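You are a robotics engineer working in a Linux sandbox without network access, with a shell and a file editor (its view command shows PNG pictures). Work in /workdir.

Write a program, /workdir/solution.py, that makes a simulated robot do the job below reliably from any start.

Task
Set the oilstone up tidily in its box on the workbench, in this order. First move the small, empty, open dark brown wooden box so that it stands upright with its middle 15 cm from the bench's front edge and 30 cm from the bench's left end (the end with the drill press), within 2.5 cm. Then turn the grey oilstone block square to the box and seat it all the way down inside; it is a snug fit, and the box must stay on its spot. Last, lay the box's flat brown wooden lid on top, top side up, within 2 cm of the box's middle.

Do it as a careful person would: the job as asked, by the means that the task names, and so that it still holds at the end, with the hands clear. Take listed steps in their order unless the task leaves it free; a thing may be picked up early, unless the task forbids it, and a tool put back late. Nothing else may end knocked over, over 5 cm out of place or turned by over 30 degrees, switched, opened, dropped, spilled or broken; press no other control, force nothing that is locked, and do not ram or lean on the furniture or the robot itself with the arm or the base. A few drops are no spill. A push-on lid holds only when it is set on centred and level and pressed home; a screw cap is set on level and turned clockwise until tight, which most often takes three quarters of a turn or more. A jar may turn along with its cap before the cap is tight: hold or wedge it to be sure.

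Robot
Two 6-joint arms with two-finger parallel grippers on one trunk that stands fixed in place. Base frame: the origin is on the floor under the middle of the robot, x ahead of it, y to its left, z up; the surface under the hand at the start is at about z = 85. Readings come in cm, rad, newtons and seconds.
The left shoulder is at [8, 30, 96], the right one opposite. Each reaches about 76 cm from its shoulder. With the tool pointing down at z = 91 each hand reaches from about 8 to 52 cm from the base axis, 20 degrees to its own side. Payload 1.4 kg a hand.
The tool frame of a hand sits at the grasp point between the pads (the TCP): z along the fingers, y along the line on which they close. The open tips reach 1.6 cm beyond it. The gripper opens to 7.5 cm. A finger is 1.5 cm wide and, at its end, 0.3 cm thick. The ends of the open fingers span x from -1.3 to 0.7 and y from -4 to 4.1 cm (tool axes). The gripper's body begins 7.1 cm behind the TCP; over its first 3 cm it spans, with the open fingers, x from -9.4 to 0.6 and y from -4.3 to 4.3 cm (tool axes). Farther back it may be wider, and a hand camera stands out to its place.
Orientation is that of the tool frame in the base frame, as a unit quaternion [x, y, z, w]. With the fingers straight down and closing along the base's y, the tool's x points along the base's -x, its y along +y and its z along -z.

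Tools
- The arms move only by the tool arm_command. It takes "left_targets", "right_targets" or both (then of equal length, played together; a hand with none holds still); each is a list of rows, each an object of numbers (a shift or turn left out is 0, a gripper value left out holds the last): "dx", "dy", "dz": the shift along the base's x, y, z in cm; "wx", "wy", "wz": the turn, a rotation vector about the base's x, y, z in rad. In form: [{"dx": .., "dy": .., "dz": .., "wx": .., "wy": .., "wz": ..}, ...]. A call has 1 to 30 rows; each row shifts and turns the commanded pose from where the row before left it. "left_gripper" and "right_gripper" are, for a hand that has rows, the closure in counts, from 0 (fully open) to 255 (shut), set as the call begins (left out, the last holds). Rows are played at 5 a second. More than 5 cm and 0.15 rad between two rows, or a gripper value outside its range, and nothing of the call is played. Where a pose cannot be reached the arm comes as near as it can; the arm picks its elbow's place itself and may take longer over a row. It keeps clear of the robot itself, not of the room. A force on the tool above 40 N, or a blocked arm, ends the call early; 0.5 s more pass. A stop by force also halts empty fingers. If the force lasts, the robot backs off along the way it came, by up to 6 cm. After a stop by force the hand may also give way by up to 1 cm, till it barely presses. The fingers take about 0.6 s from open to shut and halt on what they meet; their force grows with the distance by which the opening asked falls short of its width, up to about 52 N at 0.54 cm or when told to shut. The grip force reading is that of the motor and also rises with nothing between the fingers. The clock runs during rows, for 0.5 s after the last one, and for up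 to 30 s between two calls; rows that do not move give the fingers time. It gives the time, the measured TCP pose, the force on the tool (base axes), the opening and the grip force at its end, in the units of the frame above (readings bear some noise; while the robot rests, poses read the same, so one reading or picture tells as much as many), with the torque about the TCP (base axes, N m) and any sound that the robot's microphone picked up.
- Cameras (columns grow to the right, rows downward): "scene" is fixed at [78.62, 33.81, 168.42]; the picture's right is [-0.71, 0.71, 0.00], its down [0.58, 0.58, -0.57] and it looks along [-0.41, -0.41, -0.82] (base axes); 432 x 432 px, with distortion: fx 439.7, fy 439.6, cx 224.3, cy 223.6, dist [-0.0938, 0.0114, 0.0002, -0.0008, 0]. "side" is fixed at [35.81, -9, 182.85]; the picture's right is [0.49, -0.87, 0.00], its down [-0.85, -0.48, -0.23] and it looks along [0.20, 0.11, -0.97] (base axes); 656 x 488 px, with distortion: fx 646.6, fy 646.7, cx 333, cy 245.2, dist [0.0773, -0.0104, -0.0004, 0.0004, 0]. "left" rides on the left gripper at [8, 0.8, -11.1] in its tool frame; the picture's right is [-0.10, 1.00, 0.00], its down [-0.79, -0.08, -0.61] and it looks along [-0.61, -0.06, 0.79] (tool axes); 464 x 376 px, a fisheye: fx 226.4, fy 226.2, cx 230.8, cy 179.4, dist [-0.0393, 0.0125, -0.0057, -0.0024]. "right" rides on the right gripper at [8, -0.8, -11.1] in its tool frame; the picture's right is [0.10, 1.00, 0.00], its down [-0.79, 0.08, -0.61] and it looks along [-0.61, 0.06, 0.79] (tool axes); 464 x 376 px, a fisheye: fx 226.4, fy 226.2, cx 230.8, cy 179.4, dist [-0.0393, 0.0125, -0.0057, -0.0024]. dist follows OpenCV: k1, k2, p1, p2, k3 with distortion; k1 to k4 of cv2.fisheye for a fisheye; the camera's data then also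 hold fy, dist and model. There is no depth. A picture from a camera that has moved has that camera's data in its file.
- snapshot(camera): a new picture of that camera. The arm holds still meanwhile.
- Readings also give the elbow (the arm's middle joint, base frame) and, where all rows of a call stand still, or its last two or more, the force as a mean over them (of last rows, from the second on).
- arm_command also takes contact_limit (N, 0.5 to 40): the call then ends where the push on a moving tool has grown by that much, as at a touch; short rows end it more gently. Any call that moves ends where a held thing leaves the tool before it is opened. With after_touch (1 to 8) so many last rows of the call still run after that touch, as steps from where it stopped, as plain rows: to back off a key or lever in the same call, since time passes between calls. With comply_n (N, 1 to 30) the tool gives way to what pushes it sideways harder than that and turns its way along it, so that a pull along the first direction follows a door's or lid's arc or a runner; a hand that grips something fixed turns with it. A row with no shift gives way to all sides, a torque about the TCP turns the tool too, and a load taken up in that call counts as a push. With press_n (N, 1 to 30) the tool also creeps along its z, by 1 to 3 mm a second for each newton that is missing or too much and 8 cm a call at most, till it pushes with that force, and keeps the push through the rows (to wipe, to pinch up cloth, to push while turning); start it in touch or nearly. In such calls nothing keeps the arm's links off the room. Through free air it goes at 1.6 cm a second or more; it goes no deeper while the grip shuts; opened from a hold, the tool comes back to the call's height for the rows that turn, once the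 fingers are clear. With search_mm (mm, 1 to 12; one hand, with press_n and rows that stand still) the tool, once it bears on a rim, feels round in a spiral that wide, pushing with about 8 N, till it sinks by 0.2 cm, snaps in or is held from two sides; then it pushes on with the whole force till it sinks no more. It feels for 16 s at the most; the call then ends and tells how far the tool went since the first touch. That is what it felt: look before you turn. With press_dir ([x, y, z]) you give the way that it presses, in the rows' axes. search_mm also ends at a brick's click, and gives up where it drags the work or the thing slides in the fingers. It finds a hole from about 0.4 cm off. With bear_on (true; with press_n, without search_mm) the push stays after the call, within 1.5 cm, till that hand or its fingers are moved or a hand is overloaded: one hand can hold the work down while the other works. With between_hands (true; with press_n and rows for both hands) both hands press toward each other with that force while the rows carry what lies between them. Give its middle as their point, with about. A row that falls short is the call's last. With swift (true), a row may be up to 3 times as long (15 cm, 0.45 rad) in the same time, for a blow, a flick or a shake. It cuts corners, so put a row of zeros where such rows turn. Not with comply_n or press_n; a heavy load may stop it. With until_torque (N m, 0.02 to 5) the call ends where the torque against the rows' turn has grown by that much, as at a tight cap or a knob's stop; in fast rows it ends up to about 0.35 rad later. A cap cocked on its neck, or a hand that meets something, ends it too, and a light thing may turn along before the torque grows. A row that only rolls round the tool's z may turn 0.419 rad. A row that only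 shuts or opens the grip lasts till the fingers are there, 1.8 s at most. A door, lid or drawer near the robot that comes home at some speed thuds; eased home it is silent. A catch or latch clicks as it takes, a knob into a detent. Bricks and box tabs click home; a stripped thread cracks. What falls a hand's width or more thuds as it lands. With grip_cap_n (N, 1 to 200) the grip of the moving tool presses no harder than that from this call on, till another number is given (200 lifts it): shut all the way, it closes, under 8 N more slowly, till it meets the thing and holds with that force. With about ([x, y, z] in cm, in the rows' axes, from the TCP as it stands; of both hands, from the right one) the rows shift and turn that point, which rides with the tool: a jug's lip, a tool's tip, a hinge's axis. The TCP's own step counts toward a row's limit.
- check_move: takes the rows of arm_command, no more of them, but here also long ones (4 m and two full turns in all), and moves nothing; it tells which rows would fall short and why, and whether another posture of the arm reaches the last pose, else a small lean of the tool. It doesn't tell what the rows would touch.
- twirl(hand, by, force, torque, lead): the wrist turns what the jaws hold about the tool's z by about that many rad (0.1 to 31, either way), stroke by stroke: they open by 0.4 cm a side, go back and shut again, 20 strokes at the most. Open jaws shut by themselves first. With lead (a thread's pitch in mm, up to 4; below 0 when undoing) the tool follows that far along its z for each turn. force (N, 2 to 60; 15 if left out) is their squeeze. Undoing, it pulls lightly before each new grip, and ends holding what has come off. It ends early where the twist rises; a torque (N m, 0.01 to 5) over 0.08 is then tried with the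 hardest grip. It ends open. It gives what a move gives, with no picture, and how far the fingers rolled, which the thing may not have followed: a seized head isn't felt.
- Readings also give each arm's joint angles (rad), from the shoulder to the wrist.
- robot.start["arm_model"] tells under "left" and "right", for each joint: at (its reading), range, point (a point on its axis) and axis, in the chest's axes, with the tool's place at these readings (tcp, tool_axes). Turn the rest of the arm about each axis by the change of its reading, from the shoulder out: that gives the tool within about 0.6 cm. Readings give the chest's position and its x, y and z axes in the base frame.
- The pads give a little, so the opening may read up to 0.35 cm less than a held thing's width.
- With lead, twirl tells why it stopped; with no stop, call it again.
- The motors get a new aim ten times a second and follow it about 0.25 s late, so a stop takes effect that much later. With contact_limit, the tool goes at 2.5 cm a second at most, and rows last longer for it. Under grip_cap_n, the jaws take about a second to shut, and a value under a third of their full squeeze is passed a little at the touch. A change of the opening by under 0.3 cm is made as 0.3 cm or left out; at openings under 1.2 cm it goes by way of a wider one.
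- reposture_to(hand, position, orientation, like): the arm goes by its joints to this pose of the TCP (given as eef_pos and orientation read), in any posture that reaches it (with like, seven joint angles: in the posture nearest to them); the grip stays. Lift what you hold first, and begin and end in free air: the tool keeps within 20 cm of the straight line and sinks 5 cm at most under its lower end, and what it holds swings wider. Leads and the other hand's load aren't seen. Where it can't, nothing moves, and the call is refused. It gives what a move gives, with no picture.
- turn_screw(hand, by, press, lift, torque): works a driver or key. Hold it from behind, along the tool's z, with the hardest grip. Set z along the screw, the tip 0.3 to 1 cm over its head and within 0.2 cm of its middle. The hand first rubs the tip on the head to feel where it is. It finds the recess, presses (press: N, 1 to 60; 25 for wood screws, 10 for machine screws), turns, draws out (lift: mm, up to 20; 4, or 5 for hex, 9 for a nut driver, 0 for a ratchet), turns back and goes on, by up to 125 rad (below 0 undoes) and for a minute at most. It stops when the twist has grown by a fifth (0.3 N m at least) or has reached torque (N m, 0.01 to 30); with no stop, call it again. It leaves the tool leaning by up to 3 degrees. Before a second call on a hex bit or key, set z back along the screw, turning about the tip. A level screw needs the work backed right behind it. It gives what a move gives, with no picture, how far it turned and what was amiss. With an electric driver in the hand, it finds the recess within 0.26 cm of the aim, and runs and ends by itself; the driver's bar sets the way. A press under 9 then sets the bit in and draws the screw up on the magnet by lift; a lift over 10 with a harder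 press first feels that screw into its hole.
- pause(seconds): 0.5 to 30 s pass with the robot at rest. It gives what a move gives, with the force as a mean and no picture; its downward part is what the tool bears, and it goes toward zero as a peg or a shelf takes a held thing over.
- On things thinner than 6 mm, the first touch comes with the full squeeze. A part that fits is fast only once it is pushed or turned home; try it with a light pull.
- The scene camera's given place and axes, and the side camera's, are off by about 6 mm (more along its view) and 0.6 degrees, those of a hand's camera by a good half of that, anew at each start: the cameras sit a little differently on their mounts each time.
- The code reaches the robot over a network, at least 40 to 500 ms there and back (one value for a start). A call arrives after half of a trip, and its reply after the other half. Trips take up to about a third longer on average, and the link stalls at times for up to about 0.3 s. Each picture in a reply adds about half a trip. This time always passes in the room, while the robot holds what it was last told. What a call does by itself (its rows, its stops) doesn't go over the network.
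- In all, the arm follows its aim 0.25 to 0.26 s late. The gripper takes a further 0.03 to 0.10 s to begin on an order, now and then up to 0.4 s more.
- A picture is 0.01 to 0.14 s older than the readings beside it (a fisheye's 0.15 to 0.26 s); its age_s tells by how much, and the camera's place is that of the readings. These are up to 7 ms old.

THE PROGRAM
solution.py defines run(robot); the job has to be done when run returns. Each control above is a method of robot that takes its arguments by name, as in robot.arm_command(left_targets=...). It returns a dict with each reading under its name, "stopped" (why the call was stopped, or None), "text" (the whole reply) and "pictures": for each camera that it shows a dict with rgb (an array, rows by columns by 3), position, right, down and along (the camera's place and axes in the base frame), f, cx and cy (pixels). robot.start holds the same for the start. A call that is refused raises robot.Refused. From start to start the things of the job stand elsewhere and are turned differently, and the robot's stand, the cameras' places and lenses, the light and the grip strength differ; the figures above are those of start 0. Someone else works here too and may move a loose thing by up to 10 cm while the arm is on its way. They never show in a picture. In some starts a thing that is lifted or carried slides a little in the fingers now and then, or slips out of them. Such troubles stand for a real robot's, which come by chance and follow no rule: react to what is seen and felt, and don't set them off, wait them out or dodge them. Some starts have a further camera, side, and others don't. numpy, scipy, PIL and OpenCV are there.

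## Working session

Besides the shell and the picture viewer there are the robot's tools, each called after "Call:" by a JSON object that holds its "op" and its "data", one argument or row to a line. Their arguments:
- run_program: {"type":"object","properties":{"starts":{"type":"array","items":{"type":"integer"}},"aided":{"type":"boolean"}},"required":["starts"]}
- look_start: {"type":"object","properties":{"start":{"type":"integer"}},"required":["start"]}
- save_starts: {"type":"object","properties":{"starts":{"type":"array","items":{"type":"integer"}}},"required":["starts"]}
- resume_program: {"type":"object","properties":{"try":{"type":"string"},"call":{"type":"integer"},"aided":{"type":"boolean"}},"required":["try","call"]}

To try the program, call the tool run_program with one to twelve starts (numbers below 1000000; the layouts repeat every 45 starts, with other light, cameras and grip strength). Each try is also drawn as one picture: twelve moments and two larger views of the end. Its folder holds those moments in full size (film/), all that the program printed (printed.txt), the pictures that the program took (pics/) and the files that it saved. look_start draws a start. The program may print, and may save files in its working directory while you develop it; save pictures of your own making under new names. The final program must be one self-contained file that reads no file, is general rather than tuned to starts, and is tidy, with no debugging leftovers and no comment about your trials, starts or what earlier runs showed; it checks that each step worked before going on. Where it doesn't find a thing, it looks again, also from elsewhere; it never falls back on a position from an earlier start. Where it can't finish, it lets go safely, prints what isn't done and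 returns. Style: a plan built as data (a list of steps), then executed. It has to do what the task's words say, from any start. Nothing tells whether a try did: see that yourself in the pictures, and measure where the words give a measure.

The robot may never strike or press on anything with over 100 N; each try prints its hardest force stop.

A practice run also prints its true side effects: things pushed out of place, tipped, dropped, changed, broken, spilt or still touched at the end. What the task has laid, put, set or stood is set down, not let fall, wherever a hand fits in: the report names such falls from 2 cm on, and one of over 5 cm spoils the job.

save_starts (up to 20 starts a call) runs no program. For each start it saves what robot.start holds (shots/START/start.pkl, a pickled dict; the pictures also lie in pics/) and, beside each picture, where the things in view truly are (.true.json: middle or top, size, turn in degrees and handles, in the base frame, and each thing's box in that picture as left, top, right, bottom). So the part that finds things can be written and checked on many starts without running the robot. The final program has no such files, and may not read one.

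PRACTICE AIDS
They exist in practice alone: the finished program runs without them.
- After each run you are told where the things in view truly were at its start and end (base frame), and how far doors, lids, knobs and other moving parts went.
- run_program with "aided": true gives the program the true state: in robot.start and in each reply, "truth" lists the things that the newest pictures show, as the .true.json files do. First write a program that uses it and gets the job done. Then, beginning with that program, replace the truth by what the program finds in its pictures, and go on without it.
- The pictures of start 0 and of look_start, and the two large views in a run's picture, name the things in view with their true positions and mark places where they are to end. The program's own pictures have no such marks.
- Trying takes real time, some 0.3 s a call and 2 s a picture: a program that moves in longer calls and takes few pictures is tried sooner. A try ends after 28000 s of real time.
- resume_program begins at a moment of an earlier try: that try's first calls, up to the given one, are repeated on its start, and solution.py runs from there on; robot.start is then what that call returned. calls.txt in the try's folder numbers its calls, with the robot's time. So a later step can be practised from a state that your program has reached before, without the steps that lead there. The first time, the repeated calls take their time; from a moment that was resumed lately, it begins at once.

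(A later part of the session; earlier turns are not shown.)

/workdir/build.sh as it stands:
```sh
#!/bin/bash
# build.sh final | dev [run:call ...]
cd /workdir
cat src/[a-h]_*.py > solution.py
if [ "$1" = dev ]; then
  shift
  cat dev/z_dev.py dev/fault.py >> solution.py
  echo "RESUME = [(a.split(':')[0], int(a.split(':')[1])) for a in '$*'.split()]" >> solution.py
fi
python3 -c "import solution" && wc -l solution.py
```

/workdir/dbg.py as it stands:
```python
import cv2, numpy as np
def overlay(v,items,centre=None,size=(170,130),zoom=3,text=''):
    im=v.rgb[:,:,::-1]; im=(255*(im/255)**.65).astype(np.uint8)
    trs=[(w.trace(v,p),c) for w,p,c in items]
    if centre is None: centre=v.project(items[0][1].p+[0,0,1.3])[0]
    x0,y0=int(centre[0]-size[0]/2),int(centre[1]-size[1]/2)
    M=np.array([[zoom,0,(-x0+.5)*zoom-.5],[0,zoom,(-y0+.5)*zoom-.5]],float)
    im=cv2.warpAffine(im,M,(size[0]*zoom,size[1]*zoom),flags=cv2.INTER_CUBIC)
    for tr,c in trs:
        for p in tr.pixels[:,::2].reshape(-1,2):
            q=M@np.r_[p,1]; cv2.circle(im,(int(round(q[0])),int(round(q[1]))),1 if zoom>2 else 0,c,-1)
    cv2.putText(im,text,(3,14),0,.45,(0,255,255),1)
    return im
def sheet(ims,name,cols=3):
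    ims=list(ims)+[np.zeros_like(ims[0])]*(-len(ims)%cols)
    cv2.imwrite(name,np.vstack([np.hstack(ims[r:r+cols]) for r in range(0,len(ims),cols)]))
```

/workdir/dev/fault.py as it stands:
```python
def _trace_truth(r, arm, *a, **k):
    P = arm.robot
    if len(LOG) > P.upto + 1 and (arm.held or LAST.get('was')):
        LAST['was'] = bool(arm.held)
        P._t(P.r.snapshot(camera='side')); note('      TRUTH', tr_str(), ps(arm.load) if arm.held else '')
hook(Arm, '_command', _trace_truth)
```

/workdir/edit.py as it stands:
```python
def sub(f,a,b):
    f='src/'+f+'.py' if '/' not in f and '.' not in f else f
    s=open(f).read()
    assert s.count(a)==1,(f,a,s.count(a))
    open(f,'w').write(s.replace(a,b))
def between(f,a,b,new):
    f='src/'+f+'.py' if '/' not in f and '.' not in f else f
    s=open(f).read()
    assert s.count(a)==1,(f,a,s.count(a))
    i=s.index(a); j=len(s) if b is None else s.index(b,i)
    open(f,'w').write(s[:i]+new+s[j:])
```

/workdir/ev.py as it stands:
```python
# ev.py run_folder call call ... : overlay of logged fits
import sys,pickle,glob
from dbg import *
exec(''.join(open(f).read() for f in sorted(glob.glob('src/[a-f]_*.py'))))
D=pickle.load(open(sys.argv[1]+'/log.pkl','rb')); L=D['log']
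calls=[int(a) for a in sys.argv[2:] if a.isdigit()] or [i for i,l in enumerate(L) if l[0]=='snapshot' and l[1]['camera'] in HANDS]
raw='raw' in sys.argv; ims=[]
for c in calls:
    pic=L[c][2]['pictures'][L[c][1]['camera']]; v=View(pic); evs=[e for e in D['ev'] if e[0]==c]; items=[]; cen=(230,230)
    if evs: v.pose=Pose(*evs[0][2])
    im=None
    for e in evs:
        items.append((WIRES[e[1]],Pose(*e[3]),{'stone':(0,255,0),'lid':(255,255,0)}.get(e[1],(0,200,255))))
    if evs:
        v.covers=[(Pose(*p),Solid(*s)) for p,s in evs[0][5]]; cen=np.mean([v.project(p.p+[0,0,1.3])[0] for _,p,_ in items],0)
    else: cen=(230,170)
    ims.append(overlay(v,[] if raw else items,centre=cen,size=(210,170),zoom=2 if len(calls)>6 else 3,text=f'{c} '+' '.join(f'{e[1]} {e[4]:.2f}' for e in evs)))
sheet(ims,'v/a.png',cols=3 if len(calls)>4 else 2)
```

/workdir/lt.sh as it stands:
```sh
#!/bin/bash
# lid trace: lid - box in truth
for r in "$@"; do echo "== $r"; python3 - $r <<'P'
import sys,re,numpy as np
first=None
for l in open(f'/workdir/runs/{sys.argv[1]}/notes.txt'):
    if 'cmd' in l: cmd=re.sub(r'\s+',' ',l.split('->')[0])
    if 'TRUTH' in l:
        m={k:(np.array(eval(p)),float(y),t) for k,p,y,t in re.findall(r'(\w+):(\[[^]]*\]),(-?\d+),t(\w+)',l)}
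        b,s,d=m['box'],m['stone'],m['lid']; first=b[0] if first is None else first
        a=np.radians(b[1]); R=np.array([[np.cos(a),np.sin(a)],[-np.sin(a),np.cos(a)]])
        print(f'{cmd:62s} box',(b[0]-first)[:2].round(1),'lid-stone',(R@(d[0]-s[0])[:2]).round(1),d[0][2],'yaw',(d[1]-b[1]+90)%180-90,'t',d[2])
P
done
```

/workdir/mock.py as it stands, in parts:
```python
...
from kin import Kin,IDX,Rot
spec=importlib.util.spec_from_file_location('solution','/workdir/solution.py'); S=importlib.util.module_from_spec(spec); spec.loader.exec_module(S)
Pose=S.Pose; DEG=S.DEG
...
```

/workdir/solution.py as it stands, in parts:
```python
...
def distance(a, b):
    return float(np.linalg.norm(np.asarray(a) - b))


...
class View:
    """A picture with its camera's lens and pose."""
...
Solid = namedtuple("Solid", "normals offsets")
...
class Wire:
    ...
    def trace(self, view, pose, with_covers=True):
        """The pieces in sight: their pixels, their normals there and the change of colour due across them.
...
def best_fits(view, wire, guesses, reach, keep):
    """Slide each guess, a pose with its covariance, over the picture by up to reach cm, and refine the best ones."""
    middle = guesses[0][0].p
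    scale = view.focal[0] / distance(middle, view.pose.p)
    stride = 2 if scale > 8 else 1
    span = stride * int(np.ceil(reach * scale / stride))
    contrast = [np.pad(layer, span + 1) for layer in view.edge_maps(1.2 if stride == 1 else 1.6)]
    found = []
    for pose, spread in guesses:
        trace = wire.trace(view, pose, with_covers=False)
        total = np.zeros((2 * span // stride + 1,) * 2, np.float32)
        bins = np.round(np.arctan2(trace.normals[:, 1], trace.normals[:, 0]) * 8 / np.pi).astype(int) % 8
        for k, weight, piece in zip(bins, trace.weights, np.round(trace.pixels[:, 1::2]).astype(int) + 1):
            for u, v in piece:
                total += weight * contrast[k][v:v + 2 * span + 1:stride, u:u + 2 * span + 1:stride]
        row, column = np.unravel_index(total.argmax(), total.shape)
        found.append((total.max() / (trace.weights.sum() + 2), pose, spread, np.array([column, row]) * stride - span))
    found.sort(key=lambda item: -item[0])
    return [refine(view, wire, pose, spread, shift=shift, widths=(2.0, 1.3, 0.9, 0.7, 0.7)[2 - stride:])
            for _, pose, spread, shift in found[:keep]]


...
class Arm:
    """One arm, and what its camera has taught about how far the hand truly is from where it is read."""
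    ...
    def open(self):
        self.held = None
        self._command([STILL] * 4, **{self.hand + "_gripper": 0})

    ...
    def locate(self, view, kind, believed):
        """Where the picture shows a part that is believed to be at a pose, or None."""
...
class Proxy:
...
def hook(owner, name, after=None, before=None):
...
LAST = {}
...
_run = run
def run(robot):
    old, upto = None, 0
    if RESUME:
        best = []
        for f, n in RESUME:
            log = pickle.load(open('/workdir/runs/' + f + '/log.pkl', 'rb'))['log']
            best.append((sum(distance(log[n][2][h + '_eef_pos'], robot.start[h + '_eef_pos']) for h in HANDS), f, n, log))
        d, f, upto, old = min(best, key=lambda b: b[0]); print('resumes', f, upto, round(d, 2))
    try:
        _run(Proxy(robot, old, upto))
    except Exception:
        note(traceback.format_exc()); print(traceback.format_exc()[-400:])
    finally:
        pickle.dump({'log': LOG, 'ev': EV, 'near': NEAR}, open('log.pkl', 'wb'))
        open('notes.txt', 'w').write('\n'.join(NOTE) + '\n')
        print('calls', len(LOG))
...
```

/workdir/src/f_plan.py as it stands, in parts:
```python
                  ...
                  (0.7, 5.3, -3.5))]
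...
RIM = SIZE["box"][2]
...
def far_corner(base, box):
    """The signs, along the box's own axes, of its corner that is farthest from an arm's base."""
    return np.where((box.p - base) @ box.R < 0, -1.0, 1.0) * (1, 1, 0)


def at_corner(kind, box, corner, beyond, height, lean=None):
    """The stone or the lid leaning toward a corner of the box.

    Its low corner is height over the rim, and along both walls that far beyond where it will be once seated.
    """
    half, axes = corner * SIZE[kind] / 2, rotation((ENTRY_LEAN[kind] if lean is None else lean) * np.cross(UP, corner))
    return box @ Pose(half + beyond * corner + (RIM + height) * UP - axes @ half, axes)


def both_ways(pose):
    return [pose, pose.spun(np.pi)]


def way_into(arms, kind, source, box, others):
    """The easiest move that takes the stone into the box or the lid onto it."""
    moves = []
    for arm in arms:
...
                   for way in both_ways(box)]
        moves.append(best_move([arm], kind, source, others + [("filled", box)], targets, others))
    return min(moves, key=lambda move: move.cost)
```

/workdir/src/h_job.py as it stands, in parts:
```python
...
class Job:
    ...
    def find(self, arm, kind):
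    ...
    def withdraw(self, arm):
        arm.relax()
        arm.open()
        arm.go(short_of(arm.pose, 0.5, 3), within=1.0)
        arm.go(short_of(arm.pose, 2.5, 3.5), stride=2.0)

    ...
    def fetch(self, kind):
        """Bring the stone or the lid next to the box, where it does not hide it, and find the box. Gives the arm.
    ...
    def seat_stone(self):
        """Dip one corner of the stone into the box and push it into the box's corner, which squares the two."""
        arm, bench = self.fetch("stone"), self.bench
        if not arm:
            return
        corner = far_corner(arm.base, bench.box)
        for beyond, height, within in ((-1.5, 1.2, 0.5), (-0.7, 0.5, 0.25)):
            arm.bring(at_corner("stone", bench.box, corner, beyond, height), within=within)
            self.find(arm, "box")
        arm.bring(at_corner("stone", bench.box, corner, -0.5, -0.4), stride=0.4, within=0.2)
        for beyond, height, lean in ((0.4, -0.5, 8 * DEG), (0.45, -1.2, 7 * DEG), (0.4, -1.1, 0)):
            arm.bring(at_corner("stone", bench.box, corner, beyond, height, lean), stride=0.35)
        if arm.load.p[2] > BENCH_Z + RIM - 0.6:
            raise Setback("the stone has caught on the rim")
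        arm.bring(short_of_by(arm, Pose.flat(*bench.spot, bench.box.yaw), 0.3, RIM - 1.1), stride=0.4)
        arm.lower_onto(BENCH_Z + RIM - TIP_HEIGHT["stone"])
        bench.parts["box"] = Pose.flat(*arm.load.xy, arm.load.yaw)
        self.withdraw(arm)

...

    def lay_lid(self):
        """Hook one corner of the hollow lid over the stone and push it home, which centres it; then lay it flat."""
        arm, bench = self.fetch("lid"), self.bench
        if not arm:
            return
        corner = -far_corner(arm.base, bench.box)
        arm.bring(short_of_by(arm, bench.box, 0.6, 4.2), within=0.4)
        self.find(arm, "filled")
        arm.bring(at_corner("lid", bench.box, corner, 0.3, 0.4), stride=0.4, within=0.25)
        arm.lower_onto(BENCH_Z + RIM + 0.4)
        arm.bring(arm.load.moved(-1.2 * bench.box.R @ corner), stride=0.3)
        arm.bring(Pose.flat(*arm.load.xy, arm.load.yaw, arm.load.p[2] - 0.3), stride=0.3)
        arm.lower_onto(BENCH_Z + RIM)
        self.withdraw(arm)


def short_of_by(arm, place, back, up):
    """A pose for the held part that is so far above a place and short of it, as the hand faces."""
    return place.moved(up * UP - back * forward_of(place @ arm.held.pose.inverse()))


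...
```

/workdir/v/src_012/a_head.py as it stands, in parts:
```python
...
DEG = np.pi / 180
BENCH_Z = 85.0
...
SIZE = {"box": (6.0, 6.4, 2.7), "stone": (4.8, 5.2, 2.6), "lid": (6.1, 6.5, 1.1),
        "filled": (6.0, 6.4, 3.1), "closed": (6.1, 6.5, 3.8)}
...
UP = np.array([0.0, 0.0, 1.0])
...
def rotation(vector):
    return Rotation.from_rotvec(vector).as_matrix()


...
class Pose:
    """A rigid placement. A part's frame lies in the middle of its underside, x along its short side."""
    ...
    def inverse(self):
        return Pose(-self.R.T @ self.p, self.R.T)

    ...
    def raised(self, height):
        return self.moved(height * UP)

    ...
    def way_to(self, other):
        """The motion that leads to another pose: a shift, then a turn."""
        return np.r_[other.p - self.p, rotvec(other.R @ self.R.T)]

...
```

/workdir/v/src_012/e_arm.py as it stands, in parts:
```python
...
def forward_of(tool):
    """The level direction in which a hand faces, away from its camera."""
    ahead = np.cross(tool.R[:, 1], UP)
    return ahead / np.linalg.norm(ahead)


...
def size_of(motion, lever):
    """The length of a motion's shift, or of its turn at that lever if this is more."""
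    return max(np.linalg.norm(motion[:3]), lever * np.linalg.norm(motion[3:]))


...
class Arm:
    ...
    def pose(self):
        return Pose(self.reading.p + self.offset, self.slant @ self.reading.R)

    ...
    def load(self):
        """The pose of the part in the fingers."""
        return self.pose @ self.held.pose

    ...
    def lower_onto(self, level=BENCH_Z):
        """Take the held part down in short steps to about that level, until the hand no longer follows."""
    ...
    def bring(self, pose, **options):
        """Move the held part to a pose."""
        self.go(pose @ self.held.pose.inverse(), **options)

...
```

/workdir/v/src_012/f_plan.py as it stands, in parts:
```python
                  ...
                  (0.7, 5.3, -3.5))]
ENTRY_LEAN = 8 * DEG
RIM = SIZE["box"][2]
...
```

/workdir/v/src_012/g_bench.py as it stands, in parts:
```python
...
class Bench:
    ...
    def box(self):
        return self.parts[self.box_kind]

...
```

```bash
cd /workdir && python3 - <<'E'
from edit import *
between('f_plan','def at_corner','def both_ways','''def leaning(kind, box, toward, beyond, height, lean):
    """The stone or the lid leaning toward a corner or a wall of the box, which is given by signs along its axes.

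    Its lowest point is height over the rim, and that far beyond where it will be once it is seated.
    """
    half, axes = toward * SIZE[kind] / 2, rotation(lean * np.cross(UP, toward))
    return box @ Pose(half + beyond * toward + (RIM + height) * UP - axes @ half, axes)


''')
sub('f_plan','ENTRY_LEAN = {"stone": 8 * DEG, "lid": 5 * DEG}','ENTRY_LEAN = 8 * DEG')
sub('f_plan','''        targets = [(0, at_corner(kind, way, far_corner(arm.base, way), 0.1, 0) if kind == "stone" else way.raised(RIM))
                   for way in both_ways(box)]
''','''        lean = ENTRY_LEAN if kind == "stone" else 0
        targets = [(0, leaning(kind, way, far_corner(arm.base, way), 0.1 * (kind == "stone"), 0, lean)) for way in both_ways(box)]
''')
between('h_job','        for beyond, height, within in ((-1.5','        if arm.load.p[2] > BENCH_Z + RIM - 0.6','''        for beyond, height, within in ((-1.5, 1.2, 0.5), (-0.7, 0.5, 0.25)):
            arm.bring(leaning("stone", bench.box, corner, beyond, height, ENTRY_LEAN), within=within)
            self.find(arm, "box")
        arm.bring(leaning("stone", bench.box, corner, -0.5, -0.4, ENTRY_LEAN), stride=0.4, within=0.2)
        for beyond, height, lean in ((0.4, -0.5, ENTRY_LEAN), (0.45, -1.2, 7 * DEG), (0.4, -1.1, 0)):
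            arm.bring(leaning("stone", bench.box, corner, beyond, height, lean), stride=0.35)
''')
between('h_job','    def lay_lid(self):','def short_of_by','''    def lay_lid(self):
        """Centre the hollow lid just over the stone by sight, and let it down with its near edge first."""
        arm, bench = self.fetch("lid"), self.bench
        if not arm:
            return
        near = np.round(-forward_of(bench.box @ arm.held.pose.inverse()) @ bench.box.R)
        arm.bring(short_of_by(arm, bench.box, 0.6, 4.2), within=0.4)
        for _ in range(6):
            self.find(arm, "filled")
            hover = leaning("lid", bench.box, near, 0.15, 0.65, 3 * DEG)
            if size_of(arm.load.way_to(hover) * (1, 1, 0.4, 1, 1, 1), 4) < 0.13:
                break
            arm.bring(hover, stride=0.4)
        arm.lower_onto(BENCH_Z + RIM + 0.2)
        self.withdraw(arm)


''')
E
./build.sh dev 012_start5:94 012_start6:86 012_start3:142 012_start1:154 012_start0:98 012_start2:103 012_start7:88 012_start8:93
```

```text
1473 solution.py
```

Call:
{"op": "resume_program", "data": {
  "try": "012_start5",
  "call": 94,
  "aided": true
}}

```text
start 5: the program ran to its end; ended at 201 s after 26 calls; force stops 0; side effects: none; picture: runs/019_start5/film.png
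truly, at the start (base frame, cm): oilstone box middle [57.5, -3.6, 86.3], turned -83.0 degrees; workbench left end top [53.0, 21.0, 85.0], turned -90.0 degrees; oilstone middle [59.3, 36.7, 86.3], turned 55.0 degrees; oilstone box top [57.5, -3.6, 85.5], turned -83.0 degrees; oilstone box lid middle [48.4, -25.4, 85.5], turned 60.0 degrees; needle file middle [66.7, -36.5, 85.1], turned -86.0 degrees; lid blank middle [68.0, -26.0, 85.5], turned -90.0 degrees; lid blank middle [69.5, -21.5, 85.5], turned -90.0 degrees; raw lid casting middle [68.0, -16.5, 85.7], turned -90.0 degrees; safety goggles middle [75.0, 30.0, 88.7], turned -75.0 degrees; silicone lid mould middle [73.0, -35.0, 86.6], turned -90.0 degrees; raw lid casting middle [69.5, -12.5, 85.7], turned -90.0 degrees; stirring stick middle [75.0, -16.5, 85.1], turned -82.0 degrees; red marking pen middle [73.7, -47.4, 85.3], turned 136.0 degrees; mixing cup middle [71.0, -7.5, 87.4], turned -90.0 degrees; kitchen scale tare button middle [69.5, 2.5, 86.9], slid to -0.0 (shut 0.0, open 0.2)
truly, at the end (base frame, cm): oilstone box middle [55.3, 13.6, 86.3], turned -39.0 degrees; workbench left end top [53.0, 21.0, 85.0], turned -90.0 degrees; oilstone box top [55.3, 13.6, 85.5], turned -39.0 degrees; oilstone box lid middle [55.4, 13.6, 88.2], turned 141.0 degrees
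truly, parts that move: kitchen scale tare button slides from 0 (shut) to 2 (open) mm: -0 at the start, -0 to -0 on the way, -0 at the end
resumes 012_start5 94 0.06
The oilstone is set up in its box.
calls 114
```

Call:
{"op": "resume_program", "data": {
  "try": "012_start3",
  "call": 142,
  "aided": true
}}

```text
start 3: the program ran to its end; ended at 318 s after 36 calls; force stops 0; side effects: none; picture: runs/020_start3/film.png
truly, at the start (base frame, cm): oilstone box middle [61.1, -7.4, 86.3], turned 51.0 degrees; workbench left end top [58.0, 21.0, 85.0], turned -90.0 degrees; oilstone middle [48.8, 13.3, 86.3], turned 22.0 degrees; oilstone box top [61.1, -7.4, 85.5], turned 51.0 degrees; oilstone box lid middle [60.5, -30.4, 85.5], turned 111.0 degrees; needle file middle [71.7, -36.5, 85.1], turned -86.0 degrees; lid blank middle [73.0, -26.0, 85.5], turned -90.0 degrees; lid blank middle [74.5, -21.5, 85.5], turned -90.0 degrees; raw lid casting middle [73.0, -16.5, 85.7], turned -90.0 degrees; safety goggles middle [80.0, 30.0, 88.7], turned -75.0 degrees; silicone lid mould middle [78.0, -35.0, 86.6], turned -90.0 degrees; raw lid casting middle [74.5, -12.5, 85.7], turned -90.0 degrees; stirring stick middle [80.0, -16.5, 85.1], turned -82.0 degrees; mixing cup middle [76.0, -7.5, 87.4], turned -90.0 degrees; red marking pen middle [78.7, -47.4, 85.3], turned 136.0 degrees; kitchen scale tare button middle [74.5, 2.5, 86.9], slid to -0.0 (shut 0.0, open 0.2)
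truly, at the end (base frame, cm): oilstone box middle [59.9, 13.7, 86.3], turned 59.0 degrees; workbench left end top [58.0, 21.0, 85.0], turned -90.0 degrees; oilstone box top [59.9, 13.7, 85.5], turned 59.0 degrees; oilstone box lid middle [59.9, 13.5, 88.2], turned 59.0 degrees
truly, parts that move: kitchen scale tare button slides from 0 (shut) to 2 (open) mm: -0 at the start, -0 to -0 on the way, -0 at the end; drill press switch turns from -24 (shut) to 24 (open) degrees: -24 at the start, -24 to -24 on the way, -24 at the end; drill feed lever turns from 0 (shut) to 80 (open) degrees: -0 at the start, -0 to -0 on the way, -0 at the end
resumes 012_start3 142 0.06
Setback: the stone has left the fingers
The oilstone is set up in its box.
calls 168
```

Call:
{"op": "resume_program", "data": {
  "try": "012_start1",
  "call": 154,
  "aided": true
}}

```text
start 1: the program ran to its end; ended at 310 s after 33 calls; force stops 0; side effects: none; picture: runs/021_start1/film.png
truly, at the start (base frame, cm): oilstone box middle [68.1, -9.7, 86.3], turned -47.0 degrees; workbench left end top [58.0, 21.0, 85.0], turned -90.0 degrees; oilstone middle [49.0, 30.7, 86.3], turned -150.0 degrees; oilstone box top [68.1, -9.7, 85.5], turned -47.0 degrees; oilstone box lid middle [57.1, -24.4, 85.5], turned -58.0 degrees; needle file middle [71.7, -36.5, 85.1], turned -86.0 degrees; lid blank middle [73.0, -26.0, 85.5], turned -90.0 degrees; lid blank middle [74.5, -21.5, 85.5], turned -90.0 degrees; raw lid casting middle [73.0, -16.5, 85.7], turned -90.0 degrees; safety goggles middle [80.0, 30.0, 88.7], turned -75.0 degrees; silicone lid mould middle [78.0, -35.0, 86.6], turned -90.0 degrees; raw lid casting middle [74.5, -12.5, 85.7], turned -90.0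 degrees; stirring stick middle [80.0, -16.5, 85.1], turned -82.0 degrees; red marking pen middle [78.7, -47.4, 85.3], turned 136.0 degrees; mixing cup middle [76.0, -7.5, 87.4], turned -90.0 degrees; kitchen scale tare button middle [74.5, 2.5, 86.9], slid to -0.0 (shut 0.0, open 0.2)
truly, at the end (base frame, cm): oilstone box middle [60.6, 12.5, 86.3], turned -18.0 degrees; workbench left end top [58.0, 21.0, 85.0], turned -90.0 degrees; oilstone box top [60.6, 12.5, 85.5], turned -18.0 degrees; oilstone box lid middle [60.6, 12.5, 88.2], turned -17.0 degrees
truly, parts that move: kitchen scale tare button slides from 0 (shut) to 2 (open) mm: -0 at the start, -0 to -0 on the way, -0 at the end; drill press switch turns from -24 (shut) to 24 (open) degrees: -24 at the start, -24 to -24 on the way, -24 at the end
resumes 012_start1 154 0.05
Setback: the box has left the fingers
Setback: the box has left the fingers
The oilstone is set up in its box.
calls 178
```

Call:
{"op": "resume_program", "data": {
  "try": "012_start6",
  "call": 86,
  "aided": true
}}

```text
start 6: the program ran to its end; ended at 191 s after 32 calls; force stops 0; side effects: none; picture: runs/022_start6/film.png
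truly, at the start (base frame, cm): oilstone box middle [57.0, -0.7, 86.3], turned -60.0 degrees; workbench left end top [53.0, 11.0, 85.0], turned -90.0 degrees; oilstone middle [49.4, 15.8, 86.3], turned -55.0 degrees; oilstone box top [57.0, -0.7, 85.5], turned -60.0 degrees; oilstone box lid middle [49.2, -21.4, 85.5], turned -48.0 degrees; raw lid casting middle [68.0, -26.5, 85.7], turned -90.0 degrees; lid blank middle [68.0, -36.0, 85.5], turned -90.0 degrees; lid blank middle [69.5, -31.5, 85.5], turned -90.0 degrees; raw lid casting middle [69.5, -22.5, 85.7], turned -90.0 degrees; needle file middle [66.7, -46.5, 85.1], turned -86.0 degrees; safety goggles middle [75.0, 20.0, 88.7], turned -75.0 degrees; mixing cup middle [71.0, -17.5, 87.4], turned -90.0 degrees; stirring stick middle [75.0, -26.5, 85.1], turned -82.0 degrees; silicone lid mould middle [73.0, -45.0, 86.6], turned -90.0 degrees; kitchen scale tare button middle [69.5, -7.5, 86.9], slid to -0.0 (shut 0.0, open 0.2); part-a resin bottle middle [81.5, -35.0, 90.6], turned -80.0 degrees
truly, at the end (base frame, cm): oilstone box middle [55.2, 2.9, 86.3], turned -35.0 degrees; workbench left end top [53.0, 11.0, 85.0], turned -90.0 degrees; oilstone box top [55.2, 2.9, 85.5], turned -35.0 degrees; oilstone box lid middle [55.3, 2.9, 88.2], turned -36.0 degrees
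truly, parts that move: kitchen scale tare button slides from 0 (shut) to 2 (open) mm: -0 at the start, -0 to -0 on the way, -0 at the end
resumes 012_start6 86 0.05
The oilstone is set up in its box.
calls 109
```

```bash
cd /workdir && ./lt.sh 019_start5 020_start3 021_start1 022_start6;  OMP_NUM_THREADS=1 python3 t25.py 'runs/019*' 'runs/02[0-2]*'
```

```text
== 019_start5
[96] cmd r [ 0.18 0.06 -0.37] [0.6 0. 1.7]                     box [0. 0.] lid-stone [-0.4 -0.3] 88.7 yaw 1.0 t 1
[98] cmd r [ 0.45 -0.13 0.22] [-0.3 -0.1 -0.7]                 box [0. 0.] lid-stone [-0.  -0.1] 88.7 yaw 0.0 t 0
[100] cmd r [ 0. 0. -0.4] [0. 0. 0.]                           box [0. 0.] lid-stone [ 0.1 -0.1] 88.5 yaw 0.0 t 0
[101] cmd r [-0.06 -0.01 -0.4 ] [0. 0. 0.]                     box [0. 0.] lid-stone [ 0.1 -0. ] 88.3 yaw 0.0 t 1
[102] cmd r [-0.11 -0.02 -0.4 ] [0. 0. 0.]                     box [0. 0.] lid-stone [0.2 0.1] 88.3 yaw 0.0 t 1
[103] cmd r [0.09 0.37 0.47] [ 0.3 -0.5 0.6]                   box [0. 0.] lid-stone [0.2 0.1] 88.3 yaw 0.0 t 1
[104] cmd r [0. 0. 0.] [0. 0. 0.] 0                            box [0. 0.] lid-stone [0.2 0.1] 88.2 yaw 0.0 t 0
== 020_start3
[144] cmd l [ 0.38 -0.28 -1.27] [-0.4 -2.2 1.1]                box [0. 0.] lid-stone [0.2 0.5] 88.9 yaw 1.0 t 4
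[146] cmd l [-0.44 0.35 0.6 ] [-0.2 -0.5 0.5]                  box [0. 0.] lid-stone [0.2 0.9] 89.5 yaw 1.0 t 4
[148] cmd l [-0.2 0.35 0.27] [-0.3 -0.1 -0.6]                  box [0. 0.] lid-stone [0.2 1. ] 89.8 yaw 1.0 t 5
[150] cmd l [-0.03 0.21 -0.01] [0.3 0.4 0.1]                   box [0. 0.] lid-stone [0.6 1.4] 89.8 yaw 1.0 t 4
[152] cmd l [ 0.1 -0.3 -0.16] [-0.2 0.4 -0.5]                  box [0. 0.] lid-stone [0.5 1.3] 89.6 yaw 1.0 t 4
[154] cmd l [ 0.55 -0.9 -0.6 ] [-0.4 -0.4 -0.4]                box [0. 0.] lid-stone [-0.1  0.1] 89.1 yaw 0.0 t 5
[155] cmd l [ 0. 0. -0.4] [0. 0. 0.]                           box [0. 0.] lid-stone [-0.1 -0.1] 89.0 yaw 0.0 t 5
[156] cmd l [-0.04 0.04 -0.4 ] [0. 0. 0.]                      box [0. 0.] lid-stone [-0.1  0. ] 88.6 yaw 0.0 t 5
[157] cmd l [ 0. 0.06 -0.4 ] [0. 0. 0.]                        box [0.1 0. ] lid-stone [-0.1 -0.1] 88.5 yaw 0.0 t 5
[158] cmd l [ 0.08 -0. 0.46] [-0. -0.4 -0. ]                   box [0.1 0. ] lid-stone [-0.1 -0.1] 88.6 yaw 0.0 t 5
[159] cmd l [0. 0. 0.] [0. 0. 0.] 0                            box [0.1 0. ] lid-stone [-0.1 -0.1] 88.2 yaw 0.0 t 0
== 021_start1
[156] cmd l [ 0.05 -0.08 -0.83] [-0.8 -2.1 0.4]                box [0. 0.] lid-stone [-0.5  0.2] 88.8 yaw -1.0 t 3
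[158] cmd l [0.05 0.49 0.41] [-0. 0. 0.1]                      box [0. 0.] lid-stone [-0.6  0.6] 89.0 yaw 0.0 t 3
[160] cmd l [ 0.11 -0.65 -0.06] [ 0.2 -0.3 0. ]                box [0. 0.] lid-stone [-0.4  0.4] 89.0 yaw 0.0 t 3
[162] cmd l [ 0.03 -0.38 -0.09] [ 0.2 -0.7 -0.4]               box [0. 0.] lid-stone [-0.4 -0. ] 88.8 yaw 0.0 t 3
[164] cmd l [0.11 0.02 0.15] [-0.3 -0.3 -0.5]                  box [0. 0.] lid-stone [-0.3 -0.1] 88.9 yaw -1.0 t 3
[166] cmd l [ 0. 0. -0.4] [0. 0. 0.]                           box [0. 0.] lid-stone [-0.2 -0.2] 88.7 yaw -1.0 t 4
[167] cmd l [-0.07 0.03 -0.4 ] [0. 0. 0.]                      box [0. 0.] lid-stone [-0.1 -0. ] 88.5 yaw 0.0 t 4
[168] cmd l [-0.09 0.01 -0.4 ] [0. 0. 0.]                      box [0.1 0. ] lid-stone [-0.1 -0.1] 88.4 yaw 0.0 t 3
[169] cmd l [ 0.1 -0.06 0.48] [-0.1 -0.5 0.1]                  box [0.1 0. ] lid-stone [-0.2 -0.2] 88.4 yaw 0.0 t 3
[170] cmd l [0. 0. 0.] [0. 0. 0.] 0                            box [0.1 0. ] lid-stone [-0.1 -0. ] 88.2 yaw 1.0 t 0
== 022_start6
[88] cmd r [-0.09 0.2 -0.54] [-0.5 0.1 0. ]                    box [0. 0.] lid-stone [0.2 0. ] 89.4 yaw -1.0 t 1
[90] cmd r [-0.18 0.19 -0.44] [-0.9 0.7 0.1]                   box [0. 0.] lid-stone [-0.1  0.2] 88.7 yaw -1.0 t 1
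[92] cmd r [-0.08 -0.21 0.22] [-0.1 0.6 0.5]                   box [0. 0.] lid-stone [-0.4  0.1] 88.9 yaw 0.0 t 1
[94] cmd r [ 0.2 -0.29 0.05] [-0.3 -0.2 -0.9]                  box [0. 0.] lid-stone [0. 0.] 88.9 yaw -1.0 t 1
[96] cmd r [ 0. 0. -0.4] [0. 0. 0.]                            box [0. 0.] lid-stone [-0.1 -0.1] 88.5 yaw -1.0 t 1
[97] cmd r [ 0.05 0.04 -0.4 ] [0. 0. 0.]                       box [0. 0.] lid-stone [0. 0.] 88.4 yaw -1.0 t 1
[98] cmd r [ 0.02 0.01 -0.4 ] [0. 0. 0.]                       box [0. 0.] lid-stone [0.1 0.2] 88.3 yaw -1.0 t 0
[99] cmd r [-0.05 -0.03 -0.4 ] [0. 0. 0.]                      box [0. 0.] lid-stone [0.1 0.2] 88.3 yaw -1.0 t 0
[100] cmd r [-0.05 0.23 0.24] [0.1 0.2 0.3]                    box [0. 0.] lid-stone [0.1 0.2] 88.3 yaw -1.0 t 0
[101] cmd r [0. 0. 0.] [0. 0. 0.] 0                            box [0. 0.] lid-stone [0.  0.1] 88.2 yaw -1.0 t 0
runs/019_start5 95 elev 13 err fwd/side/up [ 0.05 -0.11  0.06] yaw err -0.8 true [-0.4   0.2   1.12] sc 0.69
runs/019_start5 97 elev 8 err fwd/side/up [ 0.   -0.03  0.18] yaw err -0.3 true [-0.36  0.48  0.42] sc 0.71
runs/019_start5 99 elev 8 err fwd/side/up [-0.05 -0.1   0.22] yaw err -0.3 true [-0.2   0.1   0.42] sc 0.73
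runs/020_start3 143 elev 29 err fwd/side/up [0.02 0.   0.15] yaw err -1.0 true [-0.72  0.01  1.92] sc 0.65
runs/020_start3 145 elev 25 err fwd/side/up [ 0.69 -0.23 -0.4 ] yaw err -1.5 true [-0.33  0.15  0.62] sc 0.65
runs/020_start3 147 elev 24 err fwd/side/up [ 0.93 -0.32 -0.67] yaw err -0.4 true [-0.77  0.12  1.22] sc 0.70
runs/020_start3 149 elev 24 err fwd/side/up [ 0.87 -0.32 -0.68] yaw err -1.1 true [-0.91  0.15  1.52] sc 0.67
runs/020_start3 151 elev 24 err fwd/side/up [ 0.85 -0.28 -0.54] yaw err -0.5 true [-1.27  0.49  1.52] sc 0.66
runs/020_start3 153 elev 22 err fwd/side/up [-0.    0.02  0.09] yaw err -0.6 true [-1.14  0.44  1.32] sc 0.65
runs/021_start1 155 elev 28 err fwd/side/up [ 0.04 -0.04  0.1 ] yaw err 0.5 true [-0.36  0.06  1.52] sc 0.65
runs/021_start1 157 elev 24 err fwd/side/up [ 0.36 -0.65 -0.12] yaw err 0.9 true [-0.39  0.17  0.52] sc 0.55
runs/021_start1 159 elev 23 err fwd/side/up [-0.03 -0.02  0.14] yaw err -0.0 true [-0.57  0.51  0.72] sc 0.60
runs/021_start1 161 elev 24 err fwd/side/up [-0.01 -0.08  0.17] yaw err 0.4 true [-0.39  0.38  0.72] sc 0.59
runs/021_start1 163 elev 24 err fwd/side/up [ 0.03 -0.05  0.14] yaw err 0.5 true [-0.32 -0.02  0.52] sc 0.64
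runs/021_start1 165 elev 24 err fwd/side/up [ 0.06 -0.03  0.12] yaw err 0.7 true [-0.18 -0.08  0.62] sc 0.65
runs/022_start6 87 elev 26 err fwd/side/up [-0.09  0.07  0.14] yaw err 1.0 true [-0.2  -0.25  1.22] sc 0.69
runs/022_start6 89 elev 21 err fwd/side/up [-0.14  0.02  0.16] yaw err 0.9 true [-0.06 -0.28  1.12] sc 0.70
runs/022_start6 91 elev 20 err fwd/side/up [-0.04 -0.    0.18] yaw err 0.5 true [0.08 0.06 0.42] sc 0.73
runs/022_start6 93 elev 20 err fwd/side/up [-0.07 -0.01  0.15] yaw err 1.0 true [-0.01  0.36  0.62] sc 0.72
runs/022_start6 95 elev 20 err fwd/side/up [-0.08  0.07  0.12] yaw err 1.0 true [-0.08 -0.06  0.62] sc 0.74
[ 0.17 -0.1  -0.01] [0.35 0.17 0.29]
```

```bash
cd /workdir && python3 ev.py runs/020_start3 143 145 149 153 && cp v/a.png v/b.png && python3 ev.py runs/021_start1 157 159; grep -E "SIGHT|LOAD" runs/020_start3/notes.txt | tail -14 | cut -c1-170;  grep -E "SIGHT|LOAD" runs/021_start1/notes.txt | tail -12 | cut -c1-170
```

```text
[141] LOAD lid sc 0.63 d [0. 0. 0.] rot [0. 0. 0.] at [55.96  7.61 89.17] y59.5 l0.8
[141] SIGHT left filled sc 0.69 d [-0.26 -0.26 -0.11] rot [-0.4 -0.9  0.3] off [-0.19  0.25  0.06] slant [ 0.8 -0.3 -0. ]
[143] LOAD lid sc 0.61 d [0. 0. 0.] rot [0. 0. 0.] at [59.41 14.16 89.53] y59.8 l0.0
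[143] SIGHT left filled sc 0.65 d [ 0.19 -0.07 -0.26] rot [1.1 0.4 1.2] off [-0.43  0.45  0.3 ] slant [-0.3 -0.7  0. ]
[145] LOAD lid sc 0.67 d [0. 0. 0.] rot [0. 0. 0.] at [59.56 14.03 88.56] y60.4 l3.0
[145] SIGHT left filled sc 0.65 d [-0.47  0.32  0.64] rot [-0.2 -0.5  0.1] off [ 0.09  0.11 -0.34] slant [-0.  -0.2  0. ]
[147] LOAD lid sc 0.65 d [0. 0. 0.] rot [0. 0. 0.] at [59.71 14.11 88.47] y61.4 l2.7
[147] SIGHT left filled sc 0.70 d [-0.14  0.4   0.22] rot [-0.2  0.2 -0.1] off [ 0.22 -0.31 -0.56] slant [ 0.2 -0.4  0. ]
[149] LOAD lid sc 0.62 d [0. 0. 0.] rot [0. 0. 0.] at [59.73 13.89 88.5 ] y61.0 l3.3
[149] SIGHT left filled sc 0.67 d [ 0.04  0.08 -0.04] rot [0.2 0.2 0.3] off [ 0.16 -0.37 -0.53] slant [ 0.  -0.5  0. ]
[151] LOAD lid sc 0.61 d [0. 0. 0.] rot [0. 0. 0.] at [59.6  14.26 88.53] y61.2 l2.8
[151] SIGHT left filled sc 0.66 d [ 0.01 -0.09 -0.15] rot [-0.1  0.5 -0.4] off [ 0.09 -0.29 -0.38] slant [ 0.1 -1.1  0. ]
[153] LOAD lid sc 0.64 d [0. 0. 0.] rot [0. 0. 0.] at [59.54 14.03 88.47] y60.7 l2.9
[153] SIGHT left filled sc 0.65 d [ 0.48 -0.93 -0.63] rot [-0.1 -0.4 -0.4] off [-0.35  0.64  0.26] slant [ 0.2 -0.7  0. ]
[155] LOAD lid sc 0.74 d [0. 0. 0.] rot [0. 0. 0.] at [60.22 12.83 89.06] y158.8 l0.1
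[155] SIGHT left filled sc 0.65 d [-0.31  0.15 -0.26] rot [0.1 0.7 0.4] off [-0.07  0.04 -0.06] slant [-0.8  1.2  0. ]
[157] LOAD lid sc 0.74 d [0. 0. 0.] rot [0. 0. 0.] at [60.51 12.72 88.4 ] y159.3 l2.8
[157] SIGHT left filled sc 0.55 d [-0.05  0.64  0.3 ] rot [0.2 0.1 0.1] off [-0.03 -0.58 -0.36] slant [-1.1  1.  -0. ]
[159] LOAD lid sc 0.75 d [0. 0. 0.] rot [0. 0. 0.] at [60.56 12.56 88.33] y159.5 l2.9
[159] SIGHT left filled sc 0.60 d [ 0.09 -0.66 -0.23] rot [ 0.  -0.1  0.2] off [-0.12  0.08 -0.13] slant [-1.1  1.1 -0. ]
[161] LOAD lid sc 0.77 d [0. 0. 0.] rot [0. 0. 0.] at [60.42 12.69 88.51] y159.8 l2.4
[161] SIGHT left filled sc 0.59 d [-0.12 -0.27 -0.08] rot [ 0.1 -0.1 -0.2] off [ 0.01  0.36 -0.05] slant [-1.2  1.2 -0. ]
[163] LOAD lid sc 0.76 d [0. 0. 0.] rot [0. 0. 0.] at [60.51 12.63 88.48] y159.4 l2.7
[163] SIGHT left filled sc 0.64 d [0.03 0.04 0.12] rot [-0.1 -0.  -0.5] off [-0.02  0.31 -0.17] slant [-1.1  1.3 -0. ]
[165] LOAD lid sc 0.78 d [0. 0. 0.] rot [0. 0. 0.] at [60.65 12.64 88.47] y159.2 l3.1
[165] SIGHT left filled sc 0.65 d [0.05 0.18 0.03] rot [ 0.2 -0.1  0.7] off [-0.06  0.14 -0.19] slant [-1.3  1.3 -0. ]
```

View /workdir/v/b.png

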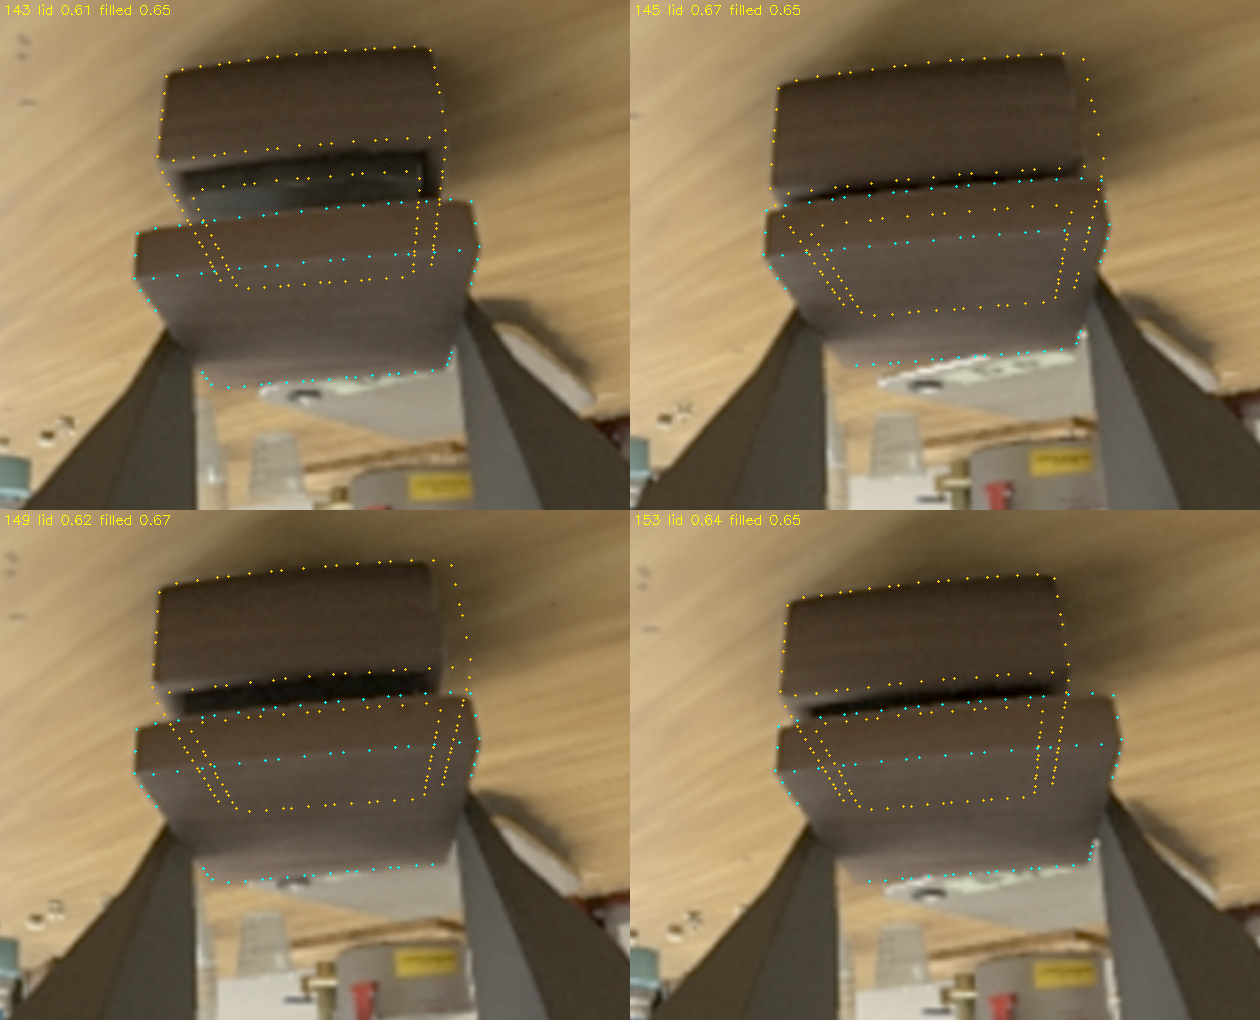

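View /workdir/v/a.png

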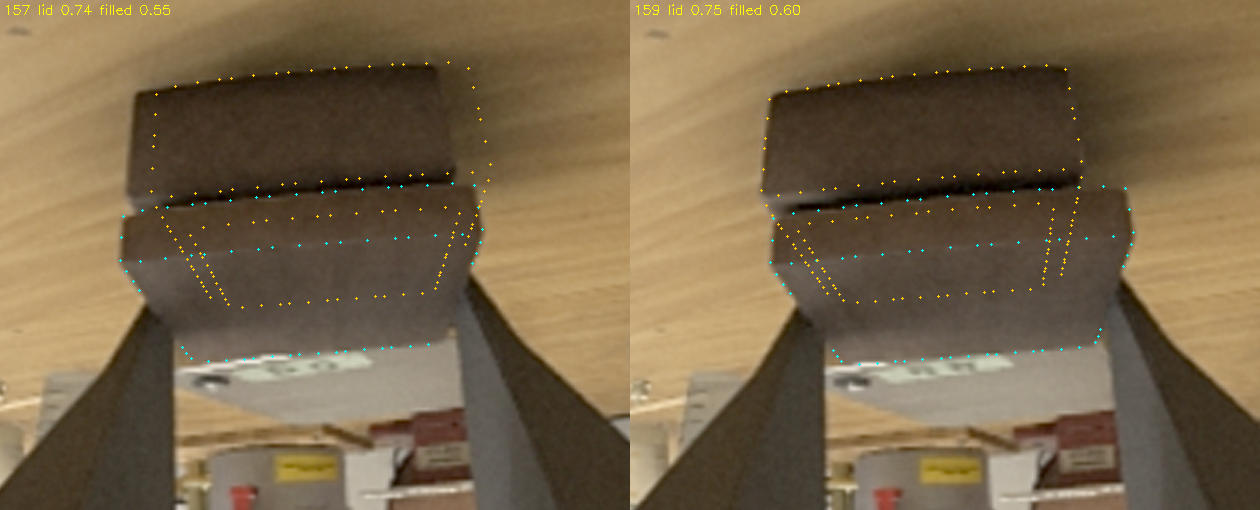

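```bash
cd /workdir && cat > t26.py <<'E'
# gather the inputs of every locate() call by replaying runs with their own solution.py
import sys,glob,pickle,importlib.util,os,numpy as np,io,contextlib
for pat in sys.argv[1:]:
  for d in sorted(glob.glob(pat)):
    if os.path.exists(d+'/loc.pkl'): continue
    spec=importlib.util.spec_from_file_location('s',d+'/solution.py'); S=importlib.util.module_from_spec(spec); spec.loader.exec_module(S)
    log=pickle.load(open(d+'/log.pkl','rb'))['log']; out=[]
    def after(r,arm,view,kind,believed):
        f=S.LAST['fit']
        out.append(dict(i=len(S.LOG)-1,kind=kind,hand=arm.hand,vp=(view.pose.p,view.pose.R),cov=[((p.p,p.R),tuple(s)) for p,s in view.covers],bel=(believed.p,believed.R),doubt=arm.doubt,tcp=arm.pose.p,fit=(f.pose.p,f.pose.R),score=f.score,held=arm.held and arm.held.kind))
    S.hook(S.Arm,'locate',after)
    class R:
        class Refused(Exception): pass
    try:
        with contextlib.redirect_stdout(io.StringIO()): S._run(S.Proxy(R(),log,len(log)-1))
    except Exception as e: print(d,'stopped',repr(e)[:80])
    pickle.dump(out,open(d+'/loc.pkl','wb')); print(d,len(out),flush=True)
E
cat > t27.py <<'E'
# new locate() against the logged one
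import sys,glob,pickle,numpy as np,types
import solution as S
from solution import Pose,DEG
n=0; lo=int(sys.argv[1]); ds=[]
for pat in sys.argv[2:]:
  for d in sorted(glob.glob(pat)):
    log=pickle.load(open(d+'/log.pkl','rb'))['log']
    for e in pickle.load(open(d+'/loc.pkl','rb')):
        if e['i']<lo: continue
        v=S.View(log[e['i']][2]['pictures'][e['hand']]); v.pose=Pose(*e['vp']); v.covers=[(Pose(*p),S.Solid(*s)) for p,s in e['cov']]
        arm=types.SimpleNamespace(doubt=e['doubt'],pose=Pose(e['tcp'])); bel=Pose(*e['bel'])
        S.Arm.locate(arm,v,e['kind'],bel); f=S.LAST['fit']; n+=1; ds.append(f.score-e['score'])
        if S.distance(f.pose.p,e['fit'][0])>0.2: print(d,e['i'],e['kind'],e['held'],'doubt %.2f old'%e['doubt'],(e['fit'][0]-bel.p).round(2),'%.2f new'%e['score'],(f.pose.p-bel.p).round(2),'%.2f'%f.score,flush=True)
print(n,np.mean(ds))
E
export OMP_NUM_THREADS=1; (python3 t26.py 'runs/012*' 'runs/019*' > v/o1.txt 2>&1 &  python3 t26.py 'runs/011*' 'runs/02[0-2]*' > v/o2.txt 2>&1; wait); cat v/o1.txt v/o2.txt
python3 - <<'E'
from edit import *
sub('c_fit','trace = wire.trace(view, pose, with_covers=False)','trace = wire.trace(view, pose, with_covers=reach < 1.3)')
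E
./build.sh dev; python3 t27.py 0 'runs/012*' > v/o1.txt & python3 t27.py 0 'runs/011*' > v/o2.txt;  python3 t27.py 85 'runs/019*' 'runs/02[0-2]*' ; wait; cat v/o1.txt v/o2.txt
```

```text
runs/012_start0 18
runs/012_start1 25
runs/012_start2 18
runs/012_start3 28
runs/012_start5 16
runs/012_start6 16
runs/012_start7 16
runs/012_start8 17
runs/019_start5 18
runs/011_start11 16
runs/011_start15 16
runs/011_start17 16
runs/011_start24 19
runs/011_start4 39
runs/011_start9 16
runs/020_start3 33
runs/021_start1 30
runs/022_start6 20
1473 solution.py
runs/021_start1 157 filled lid doubt 0.34 old [-0.05  0.64  0.3 ] 0.55 new [-0.05 -0.    0.1 ] 0.71
runs/021_start1 159 filled lid doubt 0.33 old [ 0.09 -0.66 -0.23] 0.60 new [-0.48 -0.15  0.36] 0.66
runs/021_start1 161 filled lid doubt 0.33 old [-0.12 -0.27 -0.08] 0.59 new [-0.44  0.02  0.22] 0.61
44 0.005732018241152026
154 5.099034827869056e-06
runs/011_start24 73 box stone doubt 1.07 old [-0.01 -0.29  0.12] 0.56 new [ 0.28 -0.2   0.05] 0.58
runs/011_start4 85 box stone doubt 0.45 old [-0.33  0.53  0.31] 0.59 new [0.06 0.27 0.11] 0.58
runs/011_start4 179 filled lid doubt 0.72 old [-0.21 -0.26  0.17] 0.62 new [-0.02 -0.16  0.13] 0.73
runs/011_start9 94 filled lid doubt 0.73 old [-0.04  0.03 -0.2 ] 0.66 new [ 0.18  0.05 -0.05] 0.68
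122 0.01999446260101514
```

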